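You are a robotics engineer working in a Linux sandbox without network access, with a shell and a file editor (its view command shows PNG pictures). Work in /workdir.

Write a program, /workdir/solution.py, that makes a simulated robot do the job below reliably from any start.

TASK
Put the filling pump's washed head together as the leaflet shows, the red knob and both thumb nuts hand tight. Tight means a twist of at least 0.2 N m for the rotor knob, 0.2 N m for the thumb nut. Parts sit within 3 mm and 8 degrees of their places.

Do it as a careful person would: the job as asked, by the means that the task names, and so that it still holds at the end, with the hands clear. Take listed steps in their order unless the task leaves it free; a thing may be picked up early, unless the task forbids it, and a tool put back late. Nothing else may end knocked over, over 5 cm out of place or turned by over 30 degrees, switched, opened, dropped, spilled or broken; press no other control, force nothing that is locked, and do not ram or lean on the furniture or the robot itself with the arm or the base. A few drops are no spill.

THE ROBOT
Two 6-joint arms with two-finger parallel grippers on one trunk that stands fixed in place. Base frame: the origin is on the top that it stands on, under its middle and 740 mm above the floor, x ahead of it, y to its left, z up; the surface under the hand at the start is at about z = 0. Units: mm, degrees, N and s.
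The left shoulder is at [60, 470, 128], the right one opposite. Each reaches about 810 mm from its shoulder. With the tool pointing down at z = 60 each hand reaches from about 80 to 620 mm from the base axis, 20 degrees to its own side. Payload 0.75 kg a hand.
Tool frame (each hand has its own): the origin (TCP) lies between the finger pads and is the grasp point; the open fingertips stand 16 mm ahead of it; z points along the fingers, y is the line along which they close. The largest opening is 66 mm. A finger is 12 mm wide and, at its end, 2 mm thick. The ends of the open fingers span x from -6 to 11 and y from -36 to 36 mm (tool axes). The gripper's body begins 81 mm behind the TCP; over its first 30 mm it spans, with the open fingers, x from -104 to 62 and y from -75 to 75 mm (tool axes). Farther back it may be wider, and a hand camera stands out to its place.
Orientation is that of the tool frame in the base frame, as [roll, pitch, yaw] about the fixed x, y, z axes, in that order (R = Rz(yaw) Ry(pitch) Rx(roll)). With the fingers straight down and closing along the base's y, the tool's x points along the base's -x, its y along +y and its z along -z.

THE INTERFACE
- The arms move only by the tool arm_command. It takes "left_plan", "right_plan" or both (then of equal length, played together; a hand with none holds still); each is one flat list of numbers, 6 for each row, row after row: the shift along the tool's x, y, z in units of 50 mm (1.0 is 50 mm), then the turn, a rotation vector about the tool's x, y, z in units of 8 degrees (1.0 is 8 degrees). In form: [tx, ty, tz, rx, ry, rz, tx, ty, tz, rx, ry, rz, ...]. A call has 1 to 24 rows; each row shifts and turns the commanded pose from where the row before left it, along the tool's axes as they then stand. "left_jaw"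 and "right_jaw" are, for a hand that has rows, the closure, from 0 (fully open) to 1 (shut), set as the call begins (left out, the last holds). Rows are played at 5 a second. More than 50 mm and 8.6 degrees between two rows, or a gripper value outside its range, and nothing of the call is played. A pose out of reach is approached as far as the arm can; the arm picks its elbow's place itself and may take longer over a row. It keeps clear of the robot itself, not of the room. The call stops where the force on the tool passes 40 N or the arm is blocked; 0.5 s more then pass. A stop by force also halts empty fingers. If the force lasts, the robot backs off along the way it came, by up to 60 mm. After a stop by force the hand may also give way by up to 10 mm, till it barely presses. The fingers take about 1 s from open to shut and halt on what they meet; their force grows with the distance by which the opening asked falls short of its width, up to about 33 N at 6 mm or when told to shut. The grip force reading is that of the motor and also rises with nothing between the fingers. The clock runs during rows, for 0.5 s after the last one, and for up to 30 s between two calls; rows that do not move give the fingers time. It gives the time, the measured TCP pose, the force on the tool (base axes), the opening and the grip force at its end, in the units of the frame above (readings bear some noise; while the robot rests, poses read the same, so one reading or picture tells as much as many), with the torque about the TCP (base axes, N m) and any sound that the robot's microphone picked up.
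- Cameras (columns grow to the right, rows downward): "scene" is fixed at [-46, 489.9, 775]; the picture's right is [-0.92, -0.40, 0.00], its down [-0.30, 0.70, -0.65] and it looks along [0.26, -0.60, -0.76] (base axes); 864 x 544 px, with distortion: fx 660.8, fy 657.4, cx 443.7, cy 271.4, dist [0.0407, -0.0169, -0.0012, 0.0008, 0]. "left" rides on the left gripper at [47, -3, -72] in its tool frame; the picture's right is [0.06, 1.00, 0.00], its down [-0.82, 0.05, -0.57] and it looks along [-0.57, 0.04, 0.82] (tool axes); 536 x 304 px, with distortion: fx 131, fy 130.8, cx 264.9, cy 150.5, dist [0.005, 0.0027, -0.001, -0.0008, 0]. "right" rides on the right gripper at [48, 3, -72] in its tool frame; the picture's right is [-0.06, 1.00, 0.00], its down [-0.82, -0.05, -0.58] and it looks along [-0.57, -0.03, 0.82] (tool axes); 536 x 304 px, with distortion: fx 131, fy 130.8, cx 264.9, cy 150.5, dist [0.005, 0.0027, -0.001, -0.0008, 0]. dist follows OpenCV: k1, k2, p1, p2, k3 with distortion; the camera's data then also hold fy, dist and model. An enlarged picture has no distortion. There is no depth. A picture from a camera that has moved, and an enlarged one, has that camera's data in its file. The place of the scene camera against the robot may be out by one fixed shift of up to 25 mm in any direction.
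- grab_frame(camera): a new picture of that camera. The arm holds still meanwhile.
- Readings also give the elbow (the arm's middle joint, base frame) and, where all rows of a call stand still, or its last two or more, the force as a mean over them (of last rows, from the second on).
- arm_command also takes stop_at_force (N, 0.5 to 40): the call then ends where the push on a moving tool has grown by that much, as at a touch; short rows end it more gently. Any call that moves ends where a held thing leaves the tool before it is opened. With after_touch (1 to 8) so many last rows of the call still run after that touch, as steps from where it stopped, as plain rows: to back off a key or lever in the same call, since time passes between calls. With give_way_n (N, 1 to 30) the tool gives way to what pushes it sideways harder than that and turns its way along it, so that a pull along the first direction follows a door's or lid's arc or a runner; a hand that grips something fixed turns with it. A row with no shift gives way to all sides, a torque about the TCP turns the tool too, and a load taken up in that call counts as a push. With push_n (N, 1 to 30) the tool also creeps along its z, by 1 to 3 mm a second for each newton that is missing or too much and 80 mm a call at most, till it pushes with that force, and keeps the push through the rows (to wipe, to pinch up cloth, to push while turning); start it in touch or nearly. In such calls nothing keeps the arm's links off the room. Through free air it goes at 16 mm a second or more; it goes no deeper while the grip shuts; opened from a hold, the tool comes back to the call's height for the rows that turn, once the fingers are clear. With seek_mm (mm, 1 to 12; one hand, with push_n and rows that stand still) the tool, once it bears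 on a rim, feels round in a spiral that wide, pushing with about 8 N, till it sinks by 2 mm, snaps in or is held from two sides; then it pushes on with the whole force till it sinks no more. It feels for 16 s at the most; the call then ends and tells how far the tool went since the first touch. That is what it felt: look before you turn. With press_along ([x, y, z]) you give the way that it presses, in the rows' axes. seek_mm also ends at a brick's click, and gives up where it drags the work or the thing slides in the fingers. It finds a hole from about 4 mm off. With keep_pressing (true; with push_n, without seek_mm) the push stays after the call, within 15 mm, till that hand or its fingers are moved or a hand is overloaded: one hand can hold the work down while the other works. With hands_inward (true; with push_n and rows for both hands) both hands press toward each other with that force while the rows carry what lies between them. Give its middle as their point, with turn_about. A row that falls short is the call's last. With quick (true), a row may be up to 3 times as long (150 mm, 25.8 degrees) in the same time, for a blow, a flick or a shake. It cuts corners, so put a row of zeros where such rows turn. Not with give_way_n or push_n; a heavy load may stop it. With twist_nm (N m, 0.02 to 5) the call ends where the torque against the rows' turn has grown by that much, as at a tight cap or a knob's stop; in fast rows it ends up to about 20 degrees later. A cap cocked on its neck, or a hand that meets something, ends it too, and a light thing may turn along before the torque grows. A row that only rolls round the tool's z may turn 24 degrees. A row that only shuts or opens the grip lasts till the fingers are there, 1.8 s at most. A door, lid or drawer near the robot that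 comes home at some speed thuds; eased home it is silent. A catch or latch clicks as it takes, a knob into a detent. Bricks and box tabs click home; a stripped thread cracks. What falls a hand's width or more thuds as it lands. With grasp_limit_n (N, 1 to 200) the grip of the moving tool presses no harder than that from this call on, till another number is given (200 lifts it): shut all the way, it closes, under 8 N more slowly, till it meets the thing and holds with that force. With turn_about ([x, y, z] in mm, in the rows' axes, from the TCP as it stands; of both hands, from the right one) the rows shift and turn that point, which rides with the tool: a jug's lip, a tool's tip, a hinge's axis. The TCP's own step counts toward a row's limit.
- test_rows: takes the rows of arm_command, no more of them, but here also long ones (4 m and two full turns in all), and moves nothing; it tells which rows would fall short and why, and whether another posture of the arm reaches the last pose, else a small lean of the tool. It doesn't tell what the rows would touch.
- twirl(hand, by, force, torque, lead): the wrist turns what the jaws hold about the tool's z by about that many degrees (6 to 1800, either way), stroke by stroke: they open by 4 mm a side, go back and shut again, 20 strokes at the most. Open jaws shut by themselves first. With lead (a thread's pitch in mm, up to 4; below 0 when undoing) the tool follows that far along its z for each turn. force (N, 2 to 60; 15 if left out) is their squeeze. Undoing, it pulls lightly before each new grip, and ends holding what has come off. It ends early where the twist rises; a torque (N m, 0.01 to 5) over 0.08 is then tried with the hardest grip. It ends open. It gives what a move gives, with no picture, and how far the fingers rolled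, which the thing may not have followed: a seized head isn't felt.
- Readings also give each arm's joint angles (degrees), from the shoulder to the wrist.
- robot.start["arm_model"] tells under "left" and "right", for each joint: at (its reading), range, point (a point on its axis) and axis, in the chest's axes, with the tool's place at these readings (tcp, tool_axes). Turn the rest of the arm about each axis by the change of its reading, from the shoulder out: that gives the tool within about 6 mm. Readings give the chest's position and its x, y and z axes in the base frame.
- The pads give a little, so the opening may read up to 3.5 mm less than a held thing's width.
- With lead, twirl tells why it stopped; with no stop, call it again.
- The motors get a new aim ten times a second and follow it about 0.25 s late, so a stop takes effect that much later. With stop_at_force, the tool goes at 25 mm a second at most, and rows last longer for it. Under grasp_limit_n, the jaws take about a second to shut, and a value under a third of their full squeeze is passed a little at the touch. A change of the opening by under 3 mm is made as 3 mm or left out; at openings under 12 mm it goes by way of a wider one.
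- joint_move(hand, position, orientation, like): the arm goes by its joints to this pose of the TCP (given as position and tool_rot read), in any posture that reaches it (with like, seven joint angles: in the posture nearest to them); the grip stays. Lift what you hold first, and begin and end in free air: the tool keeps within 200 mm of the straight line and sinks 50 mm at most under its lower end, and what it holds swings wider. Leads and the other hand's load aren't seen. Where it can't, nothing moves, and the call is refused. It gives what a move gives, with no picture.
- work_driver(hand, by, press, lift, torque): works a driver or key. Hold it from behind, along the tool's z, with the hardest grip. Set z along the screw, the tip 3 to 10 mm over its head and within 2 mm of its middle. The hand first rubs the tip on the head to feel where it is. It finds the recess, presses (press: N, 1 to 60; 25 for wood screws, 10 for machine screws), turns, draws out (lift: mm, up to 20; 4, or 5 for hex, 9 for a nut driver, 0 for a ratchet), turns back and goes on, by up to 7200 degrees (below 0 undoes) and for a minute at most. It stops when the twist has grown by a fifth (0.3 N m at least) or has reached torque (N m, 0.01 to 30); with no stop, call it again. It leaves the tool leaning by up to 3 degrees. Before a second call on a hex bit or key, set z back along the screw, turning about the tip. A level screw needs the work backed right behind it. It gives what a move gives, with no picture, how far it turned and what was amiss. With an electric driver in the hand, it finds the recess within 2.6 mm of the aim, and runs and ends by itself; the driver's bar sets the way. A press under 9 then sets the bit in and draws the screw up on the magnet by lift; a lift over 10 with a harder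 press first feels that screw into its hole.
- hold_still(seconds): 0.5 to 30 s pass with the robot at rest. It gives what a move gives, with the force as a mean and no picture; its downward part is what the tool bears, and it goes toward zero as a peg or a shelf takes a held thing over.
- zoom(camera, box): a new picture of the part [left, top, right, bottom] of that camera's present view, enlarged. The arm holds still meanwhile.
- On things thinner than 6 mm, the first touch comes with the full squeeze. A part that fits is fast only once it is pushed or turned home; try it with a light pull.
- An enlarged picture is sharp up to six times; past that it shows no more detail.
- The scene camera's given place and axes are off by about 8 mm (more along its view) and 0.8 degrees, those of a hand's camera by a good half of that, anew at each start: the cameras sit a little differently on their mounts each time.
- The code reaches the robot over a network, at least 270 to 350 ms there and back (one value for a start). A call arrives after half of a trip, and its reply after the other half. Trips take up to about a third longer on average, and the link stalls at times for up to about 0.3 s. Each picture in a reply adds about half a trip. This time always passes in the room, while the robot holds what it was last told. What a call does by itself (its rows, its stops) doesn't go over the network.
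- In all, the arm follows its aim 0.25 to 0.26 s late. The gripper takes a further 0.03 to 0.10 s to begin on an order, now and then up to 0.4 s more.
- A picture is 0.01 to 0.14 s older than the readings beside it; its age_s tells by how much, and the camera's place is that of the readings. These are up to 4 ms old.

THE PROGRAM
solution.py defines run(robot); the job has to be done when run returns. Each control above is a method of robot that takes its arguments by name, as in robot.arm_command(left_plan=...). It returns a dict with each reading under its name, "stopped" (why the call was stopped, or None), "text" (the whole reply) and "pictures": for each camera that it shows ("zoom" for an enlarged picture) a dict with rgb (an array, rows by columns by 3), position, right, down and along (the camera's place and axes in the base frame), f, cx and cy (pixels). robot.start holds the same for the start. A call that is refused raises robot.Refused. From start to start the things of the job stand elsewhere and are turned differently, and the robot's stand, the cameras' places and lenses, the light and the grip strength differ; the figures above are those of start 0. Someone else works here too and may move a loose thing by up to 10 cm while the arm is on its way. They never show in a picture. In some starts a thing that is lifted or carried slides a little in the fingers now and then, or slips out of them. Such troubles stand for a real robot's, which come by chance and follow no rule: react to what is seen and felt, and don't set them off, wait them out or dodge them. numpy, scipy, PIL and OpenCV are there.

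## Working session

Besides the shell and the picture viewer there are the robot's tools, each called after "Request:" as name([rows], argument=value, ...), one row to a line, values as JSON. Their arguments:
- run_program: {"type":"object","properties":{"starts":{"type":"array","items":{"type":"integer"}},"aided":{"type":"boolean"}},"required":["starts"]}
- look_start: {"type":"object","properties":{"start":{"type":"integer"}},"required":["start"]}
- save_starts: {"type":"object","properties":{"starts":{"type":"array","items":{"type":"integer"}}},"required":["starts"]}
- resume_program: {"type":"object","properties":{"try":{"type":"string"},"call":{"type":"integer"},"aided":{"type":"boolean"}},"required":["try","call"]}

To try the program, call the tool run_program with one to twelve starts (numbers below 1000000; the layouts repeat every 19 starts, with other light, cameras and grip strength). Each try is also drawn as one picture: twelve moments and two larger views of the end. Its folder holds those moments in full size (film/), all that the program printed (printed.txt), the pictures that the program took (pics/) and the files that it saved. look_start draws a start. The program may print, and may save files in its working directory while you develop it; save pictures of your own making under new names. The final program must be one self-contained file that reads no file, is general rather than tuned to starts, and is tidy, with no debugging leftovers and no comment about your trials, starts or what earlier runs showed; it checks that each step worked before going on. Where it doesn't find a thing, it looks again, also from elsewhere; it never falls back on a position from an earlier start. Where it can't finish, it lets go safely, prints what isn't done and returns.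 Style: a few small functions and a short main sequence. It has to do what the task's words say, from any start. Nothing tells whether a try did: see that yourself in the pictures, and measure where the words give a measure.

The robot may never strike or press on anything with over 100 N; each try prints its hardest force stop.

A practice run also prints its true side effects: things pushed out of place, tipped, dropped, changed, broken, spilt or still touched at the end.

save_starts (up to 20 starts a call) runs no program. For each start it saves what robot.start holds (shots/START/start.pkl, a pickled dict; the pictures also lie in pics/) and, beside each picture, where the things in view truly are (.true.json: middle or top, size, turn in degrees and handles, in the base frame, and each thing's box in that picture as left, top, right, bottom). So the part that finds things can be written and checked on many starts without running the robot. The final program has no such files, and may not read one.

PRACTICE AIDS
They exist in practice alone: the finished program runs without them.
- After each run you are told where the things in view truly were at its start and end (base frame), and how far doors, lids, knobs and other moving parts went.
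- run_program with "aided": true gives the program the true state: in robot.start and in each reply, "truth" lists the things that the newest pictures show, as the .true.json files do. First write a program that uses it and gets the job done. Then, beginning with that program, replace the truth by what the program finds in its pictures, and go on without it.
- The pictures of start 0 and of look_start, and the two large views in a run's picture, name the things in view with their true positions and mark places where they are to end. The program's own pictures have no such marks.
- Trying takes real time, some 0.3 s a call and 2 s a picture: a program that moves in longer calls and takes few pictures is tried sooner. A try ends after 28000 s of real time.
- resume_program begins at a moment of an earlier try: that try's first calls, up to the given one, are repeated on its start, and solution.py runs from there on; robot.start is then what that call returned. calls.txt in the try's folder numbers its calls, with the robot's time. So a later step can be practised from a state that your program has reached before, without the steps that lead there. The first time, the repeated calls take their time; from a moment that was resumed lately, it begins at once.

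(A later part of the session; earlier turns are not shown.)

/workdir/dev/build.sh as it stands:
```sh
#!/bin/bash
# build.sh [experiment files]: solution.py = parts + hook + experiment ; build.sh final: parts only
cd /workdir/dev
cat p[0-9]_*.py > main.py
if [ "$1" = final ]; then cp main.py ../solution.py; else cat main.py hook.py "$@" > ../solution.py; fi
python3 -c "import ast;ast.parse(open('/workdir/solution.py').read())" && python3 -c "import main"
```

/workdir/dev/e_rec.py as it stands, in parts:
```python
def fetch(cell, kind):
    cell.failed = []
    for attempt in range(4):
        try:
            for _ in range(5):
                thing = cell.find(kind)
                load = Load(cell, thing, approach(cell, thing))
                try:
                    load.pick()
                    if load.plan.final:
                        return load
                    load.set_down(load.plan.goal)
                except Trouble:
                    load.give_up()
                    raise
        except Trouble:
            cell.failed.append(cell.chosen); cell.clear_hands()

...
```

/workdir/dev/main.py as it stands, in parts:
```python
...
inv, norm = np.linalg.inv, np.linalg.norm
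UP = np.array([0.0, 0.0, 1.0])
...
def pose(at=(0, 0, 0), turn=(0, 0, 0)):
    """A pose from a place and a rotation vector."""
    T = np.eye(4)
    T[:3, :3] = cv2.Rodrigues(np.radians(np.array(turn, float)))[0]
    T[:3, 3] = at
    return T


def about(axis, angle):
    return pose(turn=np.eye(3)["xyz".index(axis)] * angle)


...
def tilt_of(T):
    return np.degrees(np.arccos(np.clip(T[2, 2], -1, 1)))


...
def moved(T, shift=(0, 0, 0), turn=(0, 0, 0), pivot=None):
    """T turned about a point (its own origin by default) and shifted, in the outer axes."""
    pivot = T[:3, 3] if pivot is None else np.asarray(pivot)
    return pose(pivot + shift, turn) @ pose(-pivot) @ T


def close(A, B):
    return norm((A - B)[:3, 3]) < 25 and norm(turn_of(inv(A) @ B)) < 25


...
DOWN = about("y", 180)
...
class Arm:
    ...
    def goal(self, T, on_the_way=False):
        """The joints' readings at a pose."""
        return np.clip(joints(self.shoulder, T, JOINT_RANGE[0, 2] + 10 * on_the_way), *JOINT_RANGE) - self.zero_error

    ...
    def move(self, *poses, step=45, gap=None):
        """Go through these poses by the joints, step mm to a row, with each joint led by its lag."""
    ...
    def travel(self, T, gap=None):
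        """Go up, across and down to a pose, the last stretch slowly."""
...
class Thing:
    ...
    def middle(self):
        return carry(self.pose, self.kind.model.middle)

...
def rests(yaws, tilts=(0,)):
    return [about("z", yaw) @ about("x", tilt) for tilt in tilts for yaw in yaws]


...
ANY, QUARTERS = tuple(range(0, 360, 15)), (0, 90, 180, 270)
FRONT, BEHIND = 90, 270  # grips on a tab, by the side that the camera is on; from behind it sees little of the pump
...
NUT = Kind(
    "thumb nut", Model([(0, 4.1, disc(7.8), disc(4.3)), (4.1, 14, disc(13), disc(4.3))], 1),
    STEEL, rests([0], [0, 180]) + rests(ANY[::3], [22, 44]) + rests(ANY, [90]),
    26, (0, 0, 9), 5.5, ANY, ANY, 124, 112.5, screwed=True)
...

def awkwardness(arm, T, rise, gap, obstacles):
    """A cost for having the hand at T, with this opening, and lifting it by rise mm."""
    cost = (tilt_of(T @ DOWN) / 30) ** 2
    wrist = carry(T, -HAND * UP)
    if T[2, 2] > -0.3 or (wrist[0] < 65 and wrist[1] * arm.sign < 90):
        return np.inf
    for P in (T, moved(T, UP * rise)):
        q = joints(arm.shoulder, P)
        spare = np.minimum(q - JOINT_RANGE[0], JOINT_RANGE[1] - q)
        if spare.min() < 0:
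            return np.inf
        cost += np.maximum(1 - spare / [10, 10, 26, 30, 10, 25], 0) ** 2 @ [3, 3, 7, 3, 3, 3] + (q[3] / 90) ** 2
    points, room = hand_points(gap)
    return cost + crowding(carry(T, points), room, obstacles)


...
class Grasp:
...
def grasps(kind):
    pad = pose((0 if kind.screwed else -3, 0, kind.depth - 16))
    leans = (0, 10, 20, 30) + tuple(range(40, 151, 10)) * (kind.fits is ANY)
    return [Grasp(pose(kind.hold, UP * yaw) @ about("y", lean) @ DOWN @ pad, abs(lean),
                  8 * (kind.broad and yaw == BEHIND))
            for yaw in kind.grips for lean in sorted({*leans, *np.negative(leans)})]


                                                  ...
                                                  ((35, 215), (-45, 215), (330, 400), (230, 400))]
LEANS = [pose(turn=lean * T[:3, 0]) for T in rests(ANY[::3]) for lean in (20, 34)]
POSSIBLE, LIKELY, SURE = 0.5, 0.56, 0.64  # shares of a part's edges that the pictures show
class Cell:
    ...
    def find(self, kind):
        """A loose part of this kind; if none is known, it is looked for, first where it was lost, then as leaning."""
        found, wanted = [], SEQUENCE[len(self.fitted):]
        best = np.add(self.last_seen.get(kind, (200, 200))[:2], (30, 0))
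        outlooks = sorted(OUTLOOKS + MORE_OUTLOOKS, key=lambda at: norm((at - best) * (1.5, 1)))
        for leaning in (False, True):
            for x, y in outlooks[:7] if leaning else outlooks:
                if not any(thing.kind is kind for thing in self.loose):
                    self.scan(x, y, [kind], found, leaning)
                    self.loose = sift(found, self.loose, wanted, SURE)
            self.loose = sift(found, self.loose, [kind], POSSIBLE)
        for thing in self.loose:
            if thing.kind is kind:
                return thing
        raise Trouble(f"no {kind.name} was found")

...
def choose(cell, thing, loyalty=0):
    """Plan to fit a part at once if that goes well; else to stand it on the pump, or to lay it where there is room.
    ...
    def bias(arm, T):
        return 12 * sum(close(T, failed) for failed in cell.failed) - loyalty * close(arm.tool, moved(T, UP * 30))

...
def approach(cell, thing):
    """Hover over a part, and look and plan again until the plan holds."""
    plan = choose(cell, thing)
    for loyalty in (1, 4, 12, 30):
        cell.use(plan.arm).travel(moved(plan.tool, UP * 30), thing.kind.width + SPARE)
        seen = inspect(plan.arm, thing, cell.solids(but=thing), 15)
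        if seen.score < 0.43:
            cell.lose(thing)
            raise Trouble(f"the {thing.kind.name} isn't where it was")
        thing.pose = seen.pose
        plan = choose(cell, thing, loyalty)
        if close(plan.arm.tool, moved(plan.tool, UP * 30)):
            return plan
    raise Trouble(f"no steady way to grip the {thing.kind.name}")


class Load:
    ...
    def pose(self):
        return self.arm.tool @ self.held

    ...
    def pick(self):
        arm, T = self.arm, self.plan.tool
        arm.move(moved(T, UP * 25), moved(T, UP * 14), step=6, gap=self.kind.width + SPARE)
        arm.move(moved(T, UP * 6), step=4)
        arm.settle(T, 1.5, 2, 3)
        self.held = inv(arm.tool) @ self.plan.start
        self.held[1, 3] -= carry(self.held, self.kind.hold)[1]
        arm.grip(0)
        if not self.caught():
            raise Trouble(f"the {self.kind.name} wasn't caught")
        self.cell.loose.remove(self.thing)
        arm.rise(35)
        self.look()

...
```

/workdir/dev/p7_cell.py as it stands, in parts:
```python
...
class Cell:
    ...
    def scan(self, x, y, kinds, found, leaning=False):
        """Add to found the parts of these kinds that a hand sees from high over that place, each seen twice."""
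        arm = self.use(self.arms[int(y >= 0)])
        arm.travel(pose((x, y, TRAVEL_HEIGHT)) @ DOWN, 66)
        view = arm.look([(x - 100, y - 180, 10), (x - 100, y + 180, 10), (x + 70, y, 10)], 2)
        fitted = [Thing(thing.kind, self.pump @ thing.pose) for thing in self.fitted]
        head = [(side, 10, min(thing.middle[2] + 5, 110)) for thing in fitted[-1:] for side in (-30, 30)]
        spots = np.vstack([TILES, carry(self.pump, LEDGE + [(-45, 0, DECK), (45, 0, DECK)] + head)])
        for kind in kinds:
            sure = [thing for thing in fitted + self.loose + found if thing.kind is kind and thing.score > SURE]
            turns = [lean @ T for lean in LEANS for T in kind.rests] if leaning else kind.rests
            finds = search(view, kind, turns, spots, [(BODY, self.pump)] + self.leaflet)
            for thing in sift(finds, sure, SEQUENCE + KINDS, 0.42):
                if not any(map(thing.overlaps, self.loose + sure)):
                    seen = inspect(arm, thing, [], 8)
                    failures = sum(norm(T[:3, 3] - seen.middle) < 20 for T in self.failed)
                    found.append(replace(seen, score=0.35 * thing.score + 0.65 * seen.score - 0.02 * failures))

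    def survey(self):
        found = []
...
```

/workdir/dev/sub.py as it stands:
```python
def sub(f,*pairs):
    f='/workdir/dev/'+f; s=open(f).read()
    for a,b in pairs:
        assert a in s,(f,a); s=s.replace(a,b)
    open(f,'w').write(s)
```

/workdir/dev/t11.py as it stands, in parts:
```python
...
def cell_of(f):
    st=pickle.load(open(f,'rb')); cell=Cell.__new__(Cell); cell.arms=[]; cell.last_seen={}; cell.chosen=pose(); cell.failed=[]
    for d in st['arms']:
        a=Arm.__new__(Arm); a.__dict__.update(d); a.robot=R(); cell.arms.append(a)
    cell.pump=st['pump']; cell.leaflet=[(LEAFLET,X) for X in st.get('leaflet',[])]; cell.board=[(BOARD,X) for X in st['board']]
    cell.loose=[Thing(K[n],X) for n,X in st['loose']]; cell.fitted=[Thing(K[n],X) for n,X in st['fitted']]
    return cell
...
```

```bash
cd /workdir/dev; python3 - <<'E'
from sub import sub
sub('p7_cell.py',
('''                    failures = sum(norm(T[:3, 3] - seen.middle) < 20 for T in self.failed)
                    found.append(replace(seen, score=0.35 * thing.score + 0.65 * seen.score - 0.02 * failures))
''','''                    failures = sum(norm(T[:3, 3] - seen.middle) < 20 for T in self.failed)
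                    score = 0.35 * thing.score + 0.65 * seen.score - 0.02 * failures
                    found.append(Thing(kind, moved(seen.pose, UP * max(-seen.bottom, 0)), score))
'''))
E
./build.sh e_rec.py
```

```text
(no output)
```

Request:
resume_program(try="029_start10", call=123, aided=true)

```text
start 10: the program ran to its end; ended at 419 s after 136 calls; force stops 0; side effects: none; picture: runs/033_start10/film.png
truly, at the start (base frame, mm): filling pump middle [275.0, -50.0, 62.0], turned -90.0 degrees; pump rotor middle [330.0, 210.0, 26.0], turned -78.0 degrees; pump roller middle [373.0, 268.0, 10.0], turned -159.0 degrees; pump roller middle [265.0, 125.0, 16.0], turned -132.0 degrees; pump roller middle [210.0, 278.0, 8.0], turned 10.0 degrees; pump roller middle [304.0, 51.0, 8.0], turned 178.0 degrees; rotor disc middle [375.0, 80.0, 11.0], turned -99.0 degrees; tube track middle [365.0, -228.0, 29.0], turned 77.0 degrees; pump cover middle [210.0, -293.0, 19.0], turned 137.0 degrees; rotor knob middle [267.0, 225.0, 16.0], turned -90.0 degrees; thumb nut middle [171.0, 188.0, 13.0], turned 144.0 degrees; thumb nut middle [251.0, 168.0, 13.0], turned 99.0 degrees; rotor parts board middle [275.0, 165.0, 8.0], turned -90.0 degrees; filling pump leaflet middle [556.0, 23.0, 133.0], turned -90.0 degrees; track parts board middle [287.0, -267.0, 3.0], turned -93.0 degrees; teal t-shirt middle [543.0, 378.0, 44.0], its own corners (two of the hem, then the upper outer ends) [[637.0, 386.0, 4.0], [532.0, 359.0, 2.0], [623.0, 507.0, 12.0], [612.0, 318.0, 1.0]], the middle of its top edge [433.0, 410.0, 5.0], 12% lying open
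truly, at the end (base frame, mm): filling pump middle [275.0, -50.0, 62.0], turned -90.0 degrees; pump rotor middle [330.0, 210.0, 26.0], turned -78.0 degrees; pump roller middle [373.0, 268.0, 10.0], turned -159.0 degrees; pump roller middle [265.0, 125.0, 16.0], turned -132.0 degrees; pump roller middle [210.0, 278.0, 8.0], turned 10.0 degrees; pump roller middle [304.0, 51.0, 8.0], turned 178.0 degrees; rotor disc middle [376.0, 80.0, 11.0], turned -99.0 degrees; tube track middle [365.0, -228.0, 29.0], turned 77.0 degrees; pump cover middle [210.0, -293.0, 19.0], turned 137.0 degrees; rotor knob middle [267.0, 225.0, 16.0], turned -90.0 degrees; thumb nut middle [149.0, 125.0, 7.0], turned 51.0 degrees; thumb nut middle [251.0, 168.0, 13.0], turned 99.0 degrees; track parts board middle [287.0, -267.0, 3.0], turned -93.0 degrees; green t-shirt middle [532.0, -494.0, 46.0], its own corners (two of the hem, then the upper outer ends) [[433.0, -451.0, 2.0], [465.0, -469.0, 1.0], [435.0, -533.0, 30.0], [435.0, -519.0, 4.0]], the middle of its top edge [590.0, -515.0, 79.0], 12% lying open; teal t-shirt middle [543.0, 378.0, 44.0], its own corners (two of the hem, then the upper outer ends) [[637.0, 386.0, 4.0], [532.0, 359.0, 2.0], [623.0, 507.0, 12.0], [612.0, 318.0, 1.0]], the middle of its top edge [433.0, 410.0, 5.0], 12% lying open; rotor parts board middle [275.0, 165.0, 8.0], turned -90.0 degrees
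(np.float64(31.134650155662754), '/workdir/runs/029_start10/ck_nut2.pkl')
LOST [([149.0, 125.0, 7.0], 180, 51.0), ([251.0, 168.0, 13.0], 0, 99.0)]
```

Request:
resume_program(try="029_start6", call=633, aided=true)

```text
start 6: the program ran to its end; ended at 1970 s after 335 calls; force stops 0; side effects: none; picture: runs/034_start6/film.png
truly, at the start (base frame, mm): filling pump middle [225.0, 0.0, 62.0], turned -90.0 degrees; pump rotor middle [315.0, 303.0, 26.0], turned -53.0 degrees; pump roller middle [327.0, 226.0, 16.0], turned 126.0 degrees; pump roller middle [126.0, 247.0, 16.0], turned -90.0 degrees; pump roller middle [135.0, 320.0, 10.0], turned -180.0 degrees; pump roller middle [246.0, 254.0, 16.0], turned 46.0 degrees; rotor disc middle [297.0, 135.0, 11.0], turned 58.0 degrees; tube track middle [292.0, -166.0, 29.0], turned 98.0 degrees; pump cover middle [120.0, -204.0, 19.0], turned 90.0 degrees; rotor knob middle [93.0, 213.0, 12.0], turned 79.0 degrees; thumb nut middle [169.0, 266.0, 13.0], turned -43.0 degrees; thumb nut middle [193.0, 144.0, 13.0], turned -173.0 degrees; teal t-shirt middle [493.0, 427.0, 44.0], its own corners (two of the hem, then the upper outer ends) [[587.0, 436.0, 4.0], [483.0, 408.0, 2.0], [574.0, 556.0, 12.0], [562.0, 368.0, 1.0]], the middle of its top edge [383.0, 460.0, 5.0], 12% lying open; rotor parts board middle [225.0, 215.0, 8.0], turned -90.0 degrees; green t-shirt middle [481.0, -444.0, 46.0], its own corners (two of the hem, then the upper outer ends) [[383.0, -401.0, 2.0], [415.0, -420.0, 1.0], [385.0, -484.0, 30.0], [385.0, -469.0, 4.0]], the middle of its top edge [540.0, -465.0, 79.0], 12% lying open; track parts board middle [235.0, -215.0, 3.0], turned -90.0 degrees
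truly, at the end (base frame, mm): filling pump middle [225.0, 0.0, 62.0], turned -90.0 degrees; pump rotor middle [304.0, 315.0, 25.0], turned -18.0 degrees; pump roller middle [327.0, 226.0, 16.0], turned 126.0 degrees; pump roller middle [126.0, 247.0, 16.0], turned -90.0 degrees; pump roller middle [135.0, 320.0, 10.0], turned -180.0 degrees; pump roller middle [246.0, 254.0, 16.0], turned 46.0 degrees; rotor disc middle [297.0, 135.0, 11.0], turned 58.0 degrees; tube track middle [264.0, -117.0, 47.0], turned 175.0 degrees; pump cover middle [120.0, -204.0, 19.0], turned 90.0 degrees; rotor knob middle [345.0, -65.0, 10.0], turned 162.0 degrees; thumb nut middle [169.0, 266.0, 13.0], turned -43.0 degrees; green t-shirt middle [481.0, -444.0, 46.0], its own corners (two of the hem, then the upper outer ends) [[383.0, -401.0, 2.0], [415.0, -420.0, 1.0], [385.0, -484.0, 30.0], [385.0, -469.0, 4.0]], the middle of its top edge [540.0, -465.0, 79.0], 12% lying open; teal t-shirt middle [493.0, 427.0, 44.0], its own corners (two of the hem, then the upper outer ends) [[587.0, 436.0, 4.0], [483.0, 408.0, 2.0], [574.0, 556.0, 12.0], [562.0, 368.0, 1.0]], the middle of its top edge [383.0, 460.0, 5.0], 12% lying open; rotor parts board middle [225.0, 215.0, 8.0], turned -90.0 degrees; track parts board middle [235.0, -215.0, 3.0], turned -90.0 degrees; filling pump leaflet middle [496.0, -91.0, 133.0], turned -95.0 degrees
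(np.float64(41.5317494289541), '/workdir/runs/029_start6/ck_ack2.pkl')
LOST [([264.0, -117.0, 47.0], 66, 175.0)]
```

Request:
resume_program(try="029_start1", call=487, aided=true)

```text
start 1: the program ran to its end; ended at 887 s after 179 calls; force stops 5, the hardest at 49 N; side effects: none; picture: runs/035_start1/film.png
truly, at the start (base frame, mm): filling pump middle [171.0, 41.0, 62.0], turned 98.0 degrees; pump rotor middle [280.0, 310.0, 26.0], turned -78.0 degrees; pump roller middle [111.0, 366.0, 10.0], turned -24.0 degrees; pump roller middle [172.0, 262.0, 16.0], turned 81.0 degrees; pump roller middle [98.0, 272.0, 8.0], turned 106.0 degrees; pump roller middle [173.0, 350.0, 16.0], turned 96.0 degrees; rotor disc middle [263.0, 205.0, 11.0], turned 179.0 degrees; tube track middle [304.0, -165.0, 29.0], turned -90.0 degrees; pump cover middle [190.0, -138.0, 19.0], turned -74.0 degrees; rotor knob middle [217.0, 325.0, 16.0], turned -90.0 degrees; thumb nut middle [217.0, 265.0, 13.0], turned -90.0 degrees; thumb nut middle [124.0, 319.0, 13.0], turned 176.0 degrees; green t-shirt middle [481.0, -394.0, 46.0], its own corners (two of the hem, then the upper outer ends) [[383.0, -351.0, 2.0], [415.0, -370.0, 1.0], [385.0, -434.0, 30.0], [385.0, -419.0, 4.0]], the middle of its top edge [540.0, -415.0, 79.0], 12% lying open; rotor parts board middle [225.0, 265.0, 8.0], turned -90.0 degrees; teal t-shirt middle [493.0, 477.0, 44.0], its own corners (two of the hem, then the upper outer ends) [[587.0, 486.0, 4.0], [483.0, 458.0, 2.0], [574.0, 606.0, 12.0], [562.0, 418.0, 1.0]], the middle of its top edge [383.0, 510.0, 5.0], 12% lying open; track parts board middle [235.0, -165.0, 3.0], turned -90.0 degrees
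truly, at the end (base frame, mm): filling pump middle [171.0, 41.0, 62.0], turned 98.0 degrees; pump rotor middle [277.0, 258.0, 26.0], turned -97.0 degrees; pump roller middle [111.0, 366.0, 10.0], turned -24.0 degrees; pump roller middle [151.0, 261.0, 16.0], turned 75.0 degrees; pump roller middle [98.0, 272.0, 8.0], turned 106.0 degrees; pump roller middle [170.0, 348.0, 16.0], turned 96.0 degrees; rotor disc middle [260.0, 204.0, 11.0], turned 179.0 degrees; tube track middle [328.0, -161.0, 29.0], turned -91.0 degrees; pump cover middle [201.0, -79.0, 51.0], turned -82.0 degrees; rotor knob middle [219.0, 104.0, 72.0], turned 121.0 degrees; thumb nut middle [208.0, 264.0, 13.0], turned -90.0 degrees; thumb nut middle [133.0, 245.0, 13.0], turned 160.0 degrees; track parts board middle [236.0, -165.0, 3.0], turned -90.0 degrees; rotor parts board middle [222.0, 264.0, 8.0], turned -90.0 degrees; teal t-shirt middle [493.0, 477.0, 44.0], its own corners (two of the hem, then the upper outer ends) [[587.0, 486.0, 4.0], [483.0, 458.0, 2.0], [574.0, 606.0, 12.0], [562.0, 418.0, 1.0]], the middle of its top edge [383.0, 510.0, 5.0], 12% lying open; filling pump leaflet middle [495.0, -51.0, 133.0], turned -88.0 degrees
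(np.float64(31.817726817668323), '/workdir/runs/029_start1/ck_ver2.pkl')
LOST [([201.0, -79.0, 51.0], 34, -82.0)]
```

```bash
cd /workdir; for r in 033_start10 034_start6 035_start1; do echo "## $r"; grep -E 'plan|TROUBLE|pick|LOST|RECOV|held|BIGM|STOP' runs/$r/log.txt | cut -c1-190 | head -24; done; grep -E 'INSP' runs/033_start10/log.txt | awk '$(NF-1)>0.5' | head -8
```

```text
## 033_start10
  TROUBLE the thumb nut is out of reach
  TROUBLE the thumb nut is out of reach
  TROUBLE the thumb nut is out of reach
  TROUBLE the thumb nut is out of reach
   LOST thumb nut [([149.0, 125.0, 7.0], 180, 51.0), ([251.0, 168.0, 13.0], 0, 99.0)]
## 034_start6
  plan right  0 5.9 final
  plan right  0 5.1 final
  pick [ 262.7 -126.8   60. ] 36 truth ([261.0, -127.0, 60.0], 36, 124.0)
  TROUBLE the track wasn't caught
  plan right BEHIND 0 10.2 final
  TROUBLE the track isn't where it was
  TROUBLE no track was found
  TROUBLE no track was found
   LOST track [([264.0, -117.0, 47.0], 66, 175.0)]
## 035_start1
  plan right BEHIND 0 11.0 final
  plan right BEHIND 0 10.5 final
  pick [185.2 -87.7  48.4] 32 truth ([184.0, -89.0, 49.0], 31, -83.0)
  #585 807.8  R=2 | [211.9, -96.6, 80.2] F [-0.6, -3.0, 5.1] M [-0.16, -0.32, -0.07] g 45.1 0.3 STOP stops so far: 2, the hardest at 49 N / stopped in row 2 (right hand): the force on the to
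  TROUBLE stopped in row 2 (right hand): the force on the tool passed its limit at 49 N (the readings are from after the stop); the commanded pose is now the measured one
  plan right BEHIND 30 23.2 final
  plan right BEHIND 30 22.5 final
  pick [186.8 -87.   49.1] 32 truth ([185.0, -89.0, 49.0], 31, -82.0)
    BIGMISS right [-0.3  1.   7. ]
    BIGMISS right [ 2.5  3.5 15.1]
  #609 830.5  R=2 | [224.5, -94.5, 81.1] F [0.4, -0.1, 0.4] M [0.0, 0.16, 0.19] g 44.7 0.1 STOP stops so far: 3, the hardest at 49 N / stopped in row 2 (right hand): the force on the tool pa
  TROUBLE stopped in row 2 (right hand): the force on the tool passed its limit at 42 N (the readings are from after the stop); the commanded pose is now the measured one
  plan right BEHIND 0 23.7 final
  plan right BEHIND 0 24.0 final
  pick [192.8 -83.   49.4] 33 truth ([191.0, -84.0, 50.0], 33, -82.0)
  #632 852.8  R=2 | [221.3, -89.0, 81.9] F [0.0, -2.1, 3.3] M [-0.13, -0.25, -0.08] g 44.9 0.0 STOP stops so far: 4, the hardest at 49 N / stopped in row 2 (right hand): the force on the too
  TROUBLE stopped in row 2 (right hand): the force on the tool passed its limit at 40 N (the readings are from after the stop); the commanded pose is now the measured one
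  plan right BEHIND 0 37.0 final
  plan right BEHIND 0 36.5 final
  pick [196.  -79.3  50.6] 34 truth ([195.0, -81.0, 51.0], 34, -82.0)
    BIGMISS right [ 2.4  2.  11.7]
  #656 874.7  R=2 | [225.4, -84.5, 83.0] F [-0.6, -1.1, 1.6] M [-0.03, 0.05, -0.05] g 44.2 0.2 STOP stops so far: 5, the hardest at 49 N / stopped in row 2 (right hand): the force on the too
  TROUBLE stopped in row 2 (right hand): the force on the tool passed its limit at 47 N (the readings are from after the stop); the commanded pose is now the measured one
   LOST cover [([201.0, -79.0, 51.0], 34, -82.0)]
    INSP thumb nut [151.9 117.4  17.1] 0.5 12 -> [148.7 122.3  15. ] 0.58 176
    INSP thumb nut [147.4 125.3   7.6] 0.73 179 -> [148.  128.3   2.3] 0.64 178
    INSP thumb nut [145.9 126.4   6.2] 0.6 5 -> [146.6 123.5   2.3] 0.72 179
    INSP thumb nut [145.5 125.8   4.8] 0.6 6 -> [146.5 123.5   1.8] 0.69 179
    INSP thumb nut [147.5 125.4   7. ] 0.75 178 -> [148.1 128.4   1.8] 0.61 178
    INSP thumb nut [146.3 124.9   6.4] 0.64 177 -> [148.1 123.2   1.6] 0.71 177
    INSP thumb nut [146.  126.3   5.4] 0.62 4 -> [146.6 123.5   1.6] 0.7 179
    INSP thumb nut [147.6 125.2   7. ] 0.75 178 -> [148.1 128.3   1.9] 0.64 177
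```

```bash
cd /workdir/dev; python3 - <<'E'
from sub import sub
sub('p7_cell.py',
('''LEANS = [pose(turn=lean * T[:3, 0]) for T in rests(ANY[::3]) for lean in (20, 34)]''','''LEANS = [pose(turn=29 * T[:3, 0]) for T in rests(ANY[::3])]'''),
('outlooks[:7]','outlooks[:6]'))
sub('p6_plan.py',
('''def awkwardness(''','''def above(T, height):
    """A pose of the hand from which it can come down to T with the fingers passing on both sides of a part."""
    way = UP - T[:3, 1] * T[2, 1]
    return moved(T, height * way / norm(way))


def awkwardness('''))
sub('p8_work.py',
('close(arm.tool, moved(T, UP * 30))','close(arm.tool, above(T, 30))'),
('travel(moved(plan.tool, UP * 30),','travel(above(plan.tool, 30),'),
('close(plan.arm.tool, moved(plan.tool, UP * 30))','close(plan.arm.tool, above(plan.tool, 30))'),
('arm.move(moved(T, UP * 25), moved(T, UP * 14), step=6,','arm.move(above(T, 25), above(T, 14), step=6,'),
('arm.move(moved(T, UP * 6), step=4)','arm.move(above(T, 6), step=4)'))
E
sed -i 's/for attempt in range(4)/for attempt in range(2)/' e_rec.py; ./build.sh e_rec.py
cat > t12.py <<'E'
from t11 import *
cell=cell_of('/workdir/runs/029_start10/ck_nut2.pkl'); loose=list(cell.loose)
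print([(t.kind.name,t.middle) for t in loose])
import main; main.WORST=1000
for tilt,z in ((180,0),(178,0),(180,2)):
    X=about('x',tilt); t=Thing(NUT,X); t.pose=moved(X,np.r_[np.array((148,125))-t.middle[:2],z-t.bottom]); cell.loose=loose+[t]
    try: pl=choose(cell,t); print(tilt,pl.arm.side,pl.grasp.lean,round(pl.cost,1),pl.final,pl.goal[:3,3],round(tilt_of(pl.goal)))
    except Trouble as e: print(tilt,e)
E
python3 t12.py
```

```text
[('track', array([ 365.6, -225.4,   28.9])), ('cover', array([ 210.5, -290.7,   18.9])), ('disc', array([372.4,  82.3,   9.7])), ('rotor', array([326.5, 212.5,  24.4])), ('knob', array([262.8, 227. ,  15.6])), ('thumb nut', array([247.1, 169.6,  11.1])), ('roller', array([261.6, 126.7,  15.5])), ('roller', array([369.4, 270.7,   8.3])), ('roller', array([206.5, 278.6,   9.5])), ('roller', array([301.7,  53.5,   8.1]))]
180 left 140 173.9 False [114.4 129.5  13. ] 90
178 left 140 221.7 False [114.4 129.5  13. ] 90
180 left 140 125.3 False [114.4 129.5  13. ] 90
```

Request:
resume_program(try="029_start1", call=487, aided=true)

```text
start 1: the program ran to its end; ended at 818 s after 109 calls; force stops 0; side effects: pump cover is still touched; picture: runs/036_start1/film.png
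truly, at the start (base frame, mm): filling pump middle [171.0, 41.0, 62.0], turned 98.0 degrees; pump rotor middle [280.0, 310.0, 26.0], turned -78.0 degrees; pump roller middle [111.0, 366.0, 10.0], turned -24.0 degrees; pump roller middle [172.0, 262.0, 16.0], turned 81.0 degrees; pump roller middle [98.0, 272.0, 8.0], turned 106.0 degrees; pump roller middle [173.0, 350.0, 16.0], turned 96.0 degrees; rotor disc middle [263.0, 205.0, 11.0], turned 179.0 degrees; tube track middle [304.0, -165.0, 29.0], turned -90.0 degrees; pump cover middle [190.0, -138.0, 19.0], turned -74.0 degrees; rotor knob middle [217.0, 325.0, 16.0], turned -90.0 degrees; thumb nut middle [217.0, 265.0, 13.0], turned -90.0 degrees; thumb nut middle [124.0, 319.0, 13.0], turned 176.0 degrees; green t-shirt middle [481.0, -394.0, 46.0], its own corners (two of the hem, then the upper outer ends) [[383.0, -351.0, 2.0], [415.0, -370.0, 1.0], [385.0, -434.0, 30.0], [385.0, -419.0, 4.0]], the middle of its top edge [540.0, -415.0, 79.0], 12% lying open; rotor parts board middle [225.0, 265.0, 8.0], turned -90.0 degrees; teal t-shirt middle [493.0, 477.0, 44.0], its own corners (two of the hem, then the upper outer ends) [[587.0, 486.0, 4.0], [483.0, 458.0, 2.0], [574.0, 606.0, 12.0], [562.0, 418.0, 1.0]], the middle of its top edge [383.0, 510.0, 5.0], 12% lying open; track parts board middle [235.0, -165.0, 3.0], turned -90.0 degrees
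truly, at the end (base frame, mm): filling pump middle [171.0, 41.0, 62.0], turned 98.0 degrees; pump rotor middle [277.0, 258.0, 26.0], turned -97.0 degrees; pump roller middle [111.0, 366.0, 10.0], turned -24.0 degrees; pump roller middle [151.0, 261.0, 16.0], turned 75.0 degrees; pump roller middle [98.0, 272.0, 8.0], turned 106.0 degrees; pump roller middle [170.0, 348.0, 16.0], turned 96.0 degrees; rotor disc middle [260.0, 204.0, 11.0], turned 179.0 degrees; tube track middle [328.0, -162.0, 29.0], turned -91.0 degrees; pump cover middle [184.0, -89.0, 82.0], turned -83.0 degrees; rotor knob middle [219.0, 104.0, 72.0], turned 121.0 degrees; thumb nut middle [208.0, 264.0, 13.0], turned -90.0 degrees; thumb nut middle [133.0, 245.0, 13.0], turned 160.0 degrees; track parts board middle [235.0, -165.0, 3.0], turned -90.0 degrees; rotor parts board middle [222.0, 264.0, 8.0], turned -90.0 degrees; teal t-shirt middle [493.0, 477.0, 44.0], its own corners (two of the hem, then the upper outer ends) [[587.0, 486.0, 4.0], [483.0, 458.0, 2.0], [574.0, 606.0, 12.0], [562.0, 418.0, 1.0]], the middle of its top edge [383.0, 510.0, 5.0], 12% lying open; filling pump leaflet middle [495.0, -51.0, 133.0], turned -88.0 degrees
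(np.float64(31.817726817668323), '/workdir/runs/029_start1/ck_ver2.pkl')
RECOVERED [([184.0, -89.0, 82.0], 31, -83.0)]
```

```bash
cd /workdir/dev; python3 - <<'E'
from sub import sub
sub('p6_plan.py',
('''    pad = pose((0 if kind.screwed else -3, 0, kind.depth - 16))
    leans = (0, 10, 20, 30) + tuple(range(40, 151, 10)) * (kind.fits is ANY)
    return [Grasp(pose(kind.hold, UP * yaw) @ about("y", lean) @ DOWN @ pad, abs(lean),
                  8 * (kind.broad and yaw == BEHIND))
''','''    """The ways to grip a part; one that lies on its head is gripped less deeply."""
    pad = pose((0 if kind.screwed else -3, 0, kind.depth - 16))
    leans = (0, 10, 20, 30) + tuple(range(40, 151, 10)) * (kind.fits is ANY)
    return [Grasp(pose(kind.hold - UP * 3 * (abs(lean) > 125), UP * yaw) @ about("y", lean) @ DOWN @ pad, abs(lean),
                  8 * (kind.broad and yaw == BEHIND))
'''))
E
./build.sh; python3 t12.py | tail -3; mkdir -p bak37; cp p[0-9]_*.py bak37/; awk 'length>120' main.py; cat sum.sh
```

```text
180 left 140 110.3 False [114.4 129.5  13. ] 90
178 left 140 129.2 False [114.4 154.6  13. ] 90
180 left 140 85.8 False [114.4 154.6  13. ] 90
#!/bin/bash
# sum.sh RUN : one-glance summary of each start of a run
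for d in /workdir/runs/$1_start*; do echo "--- $(basename $d)"; grep -E 'TROUBLE|FITTED|SOUGHT|TWIST|GIVE|Error|^real' $d/log.txt | sed -E 's/ +/ /g; s/FITTED (thumb )?//; s/SOUGHT.*/SOUGHT/; s/TWIST ([0-9.]{1,4})[0-9]* at.*/T\1/' | cut -c1-110 | tr '\n' ';'; echo; done
```

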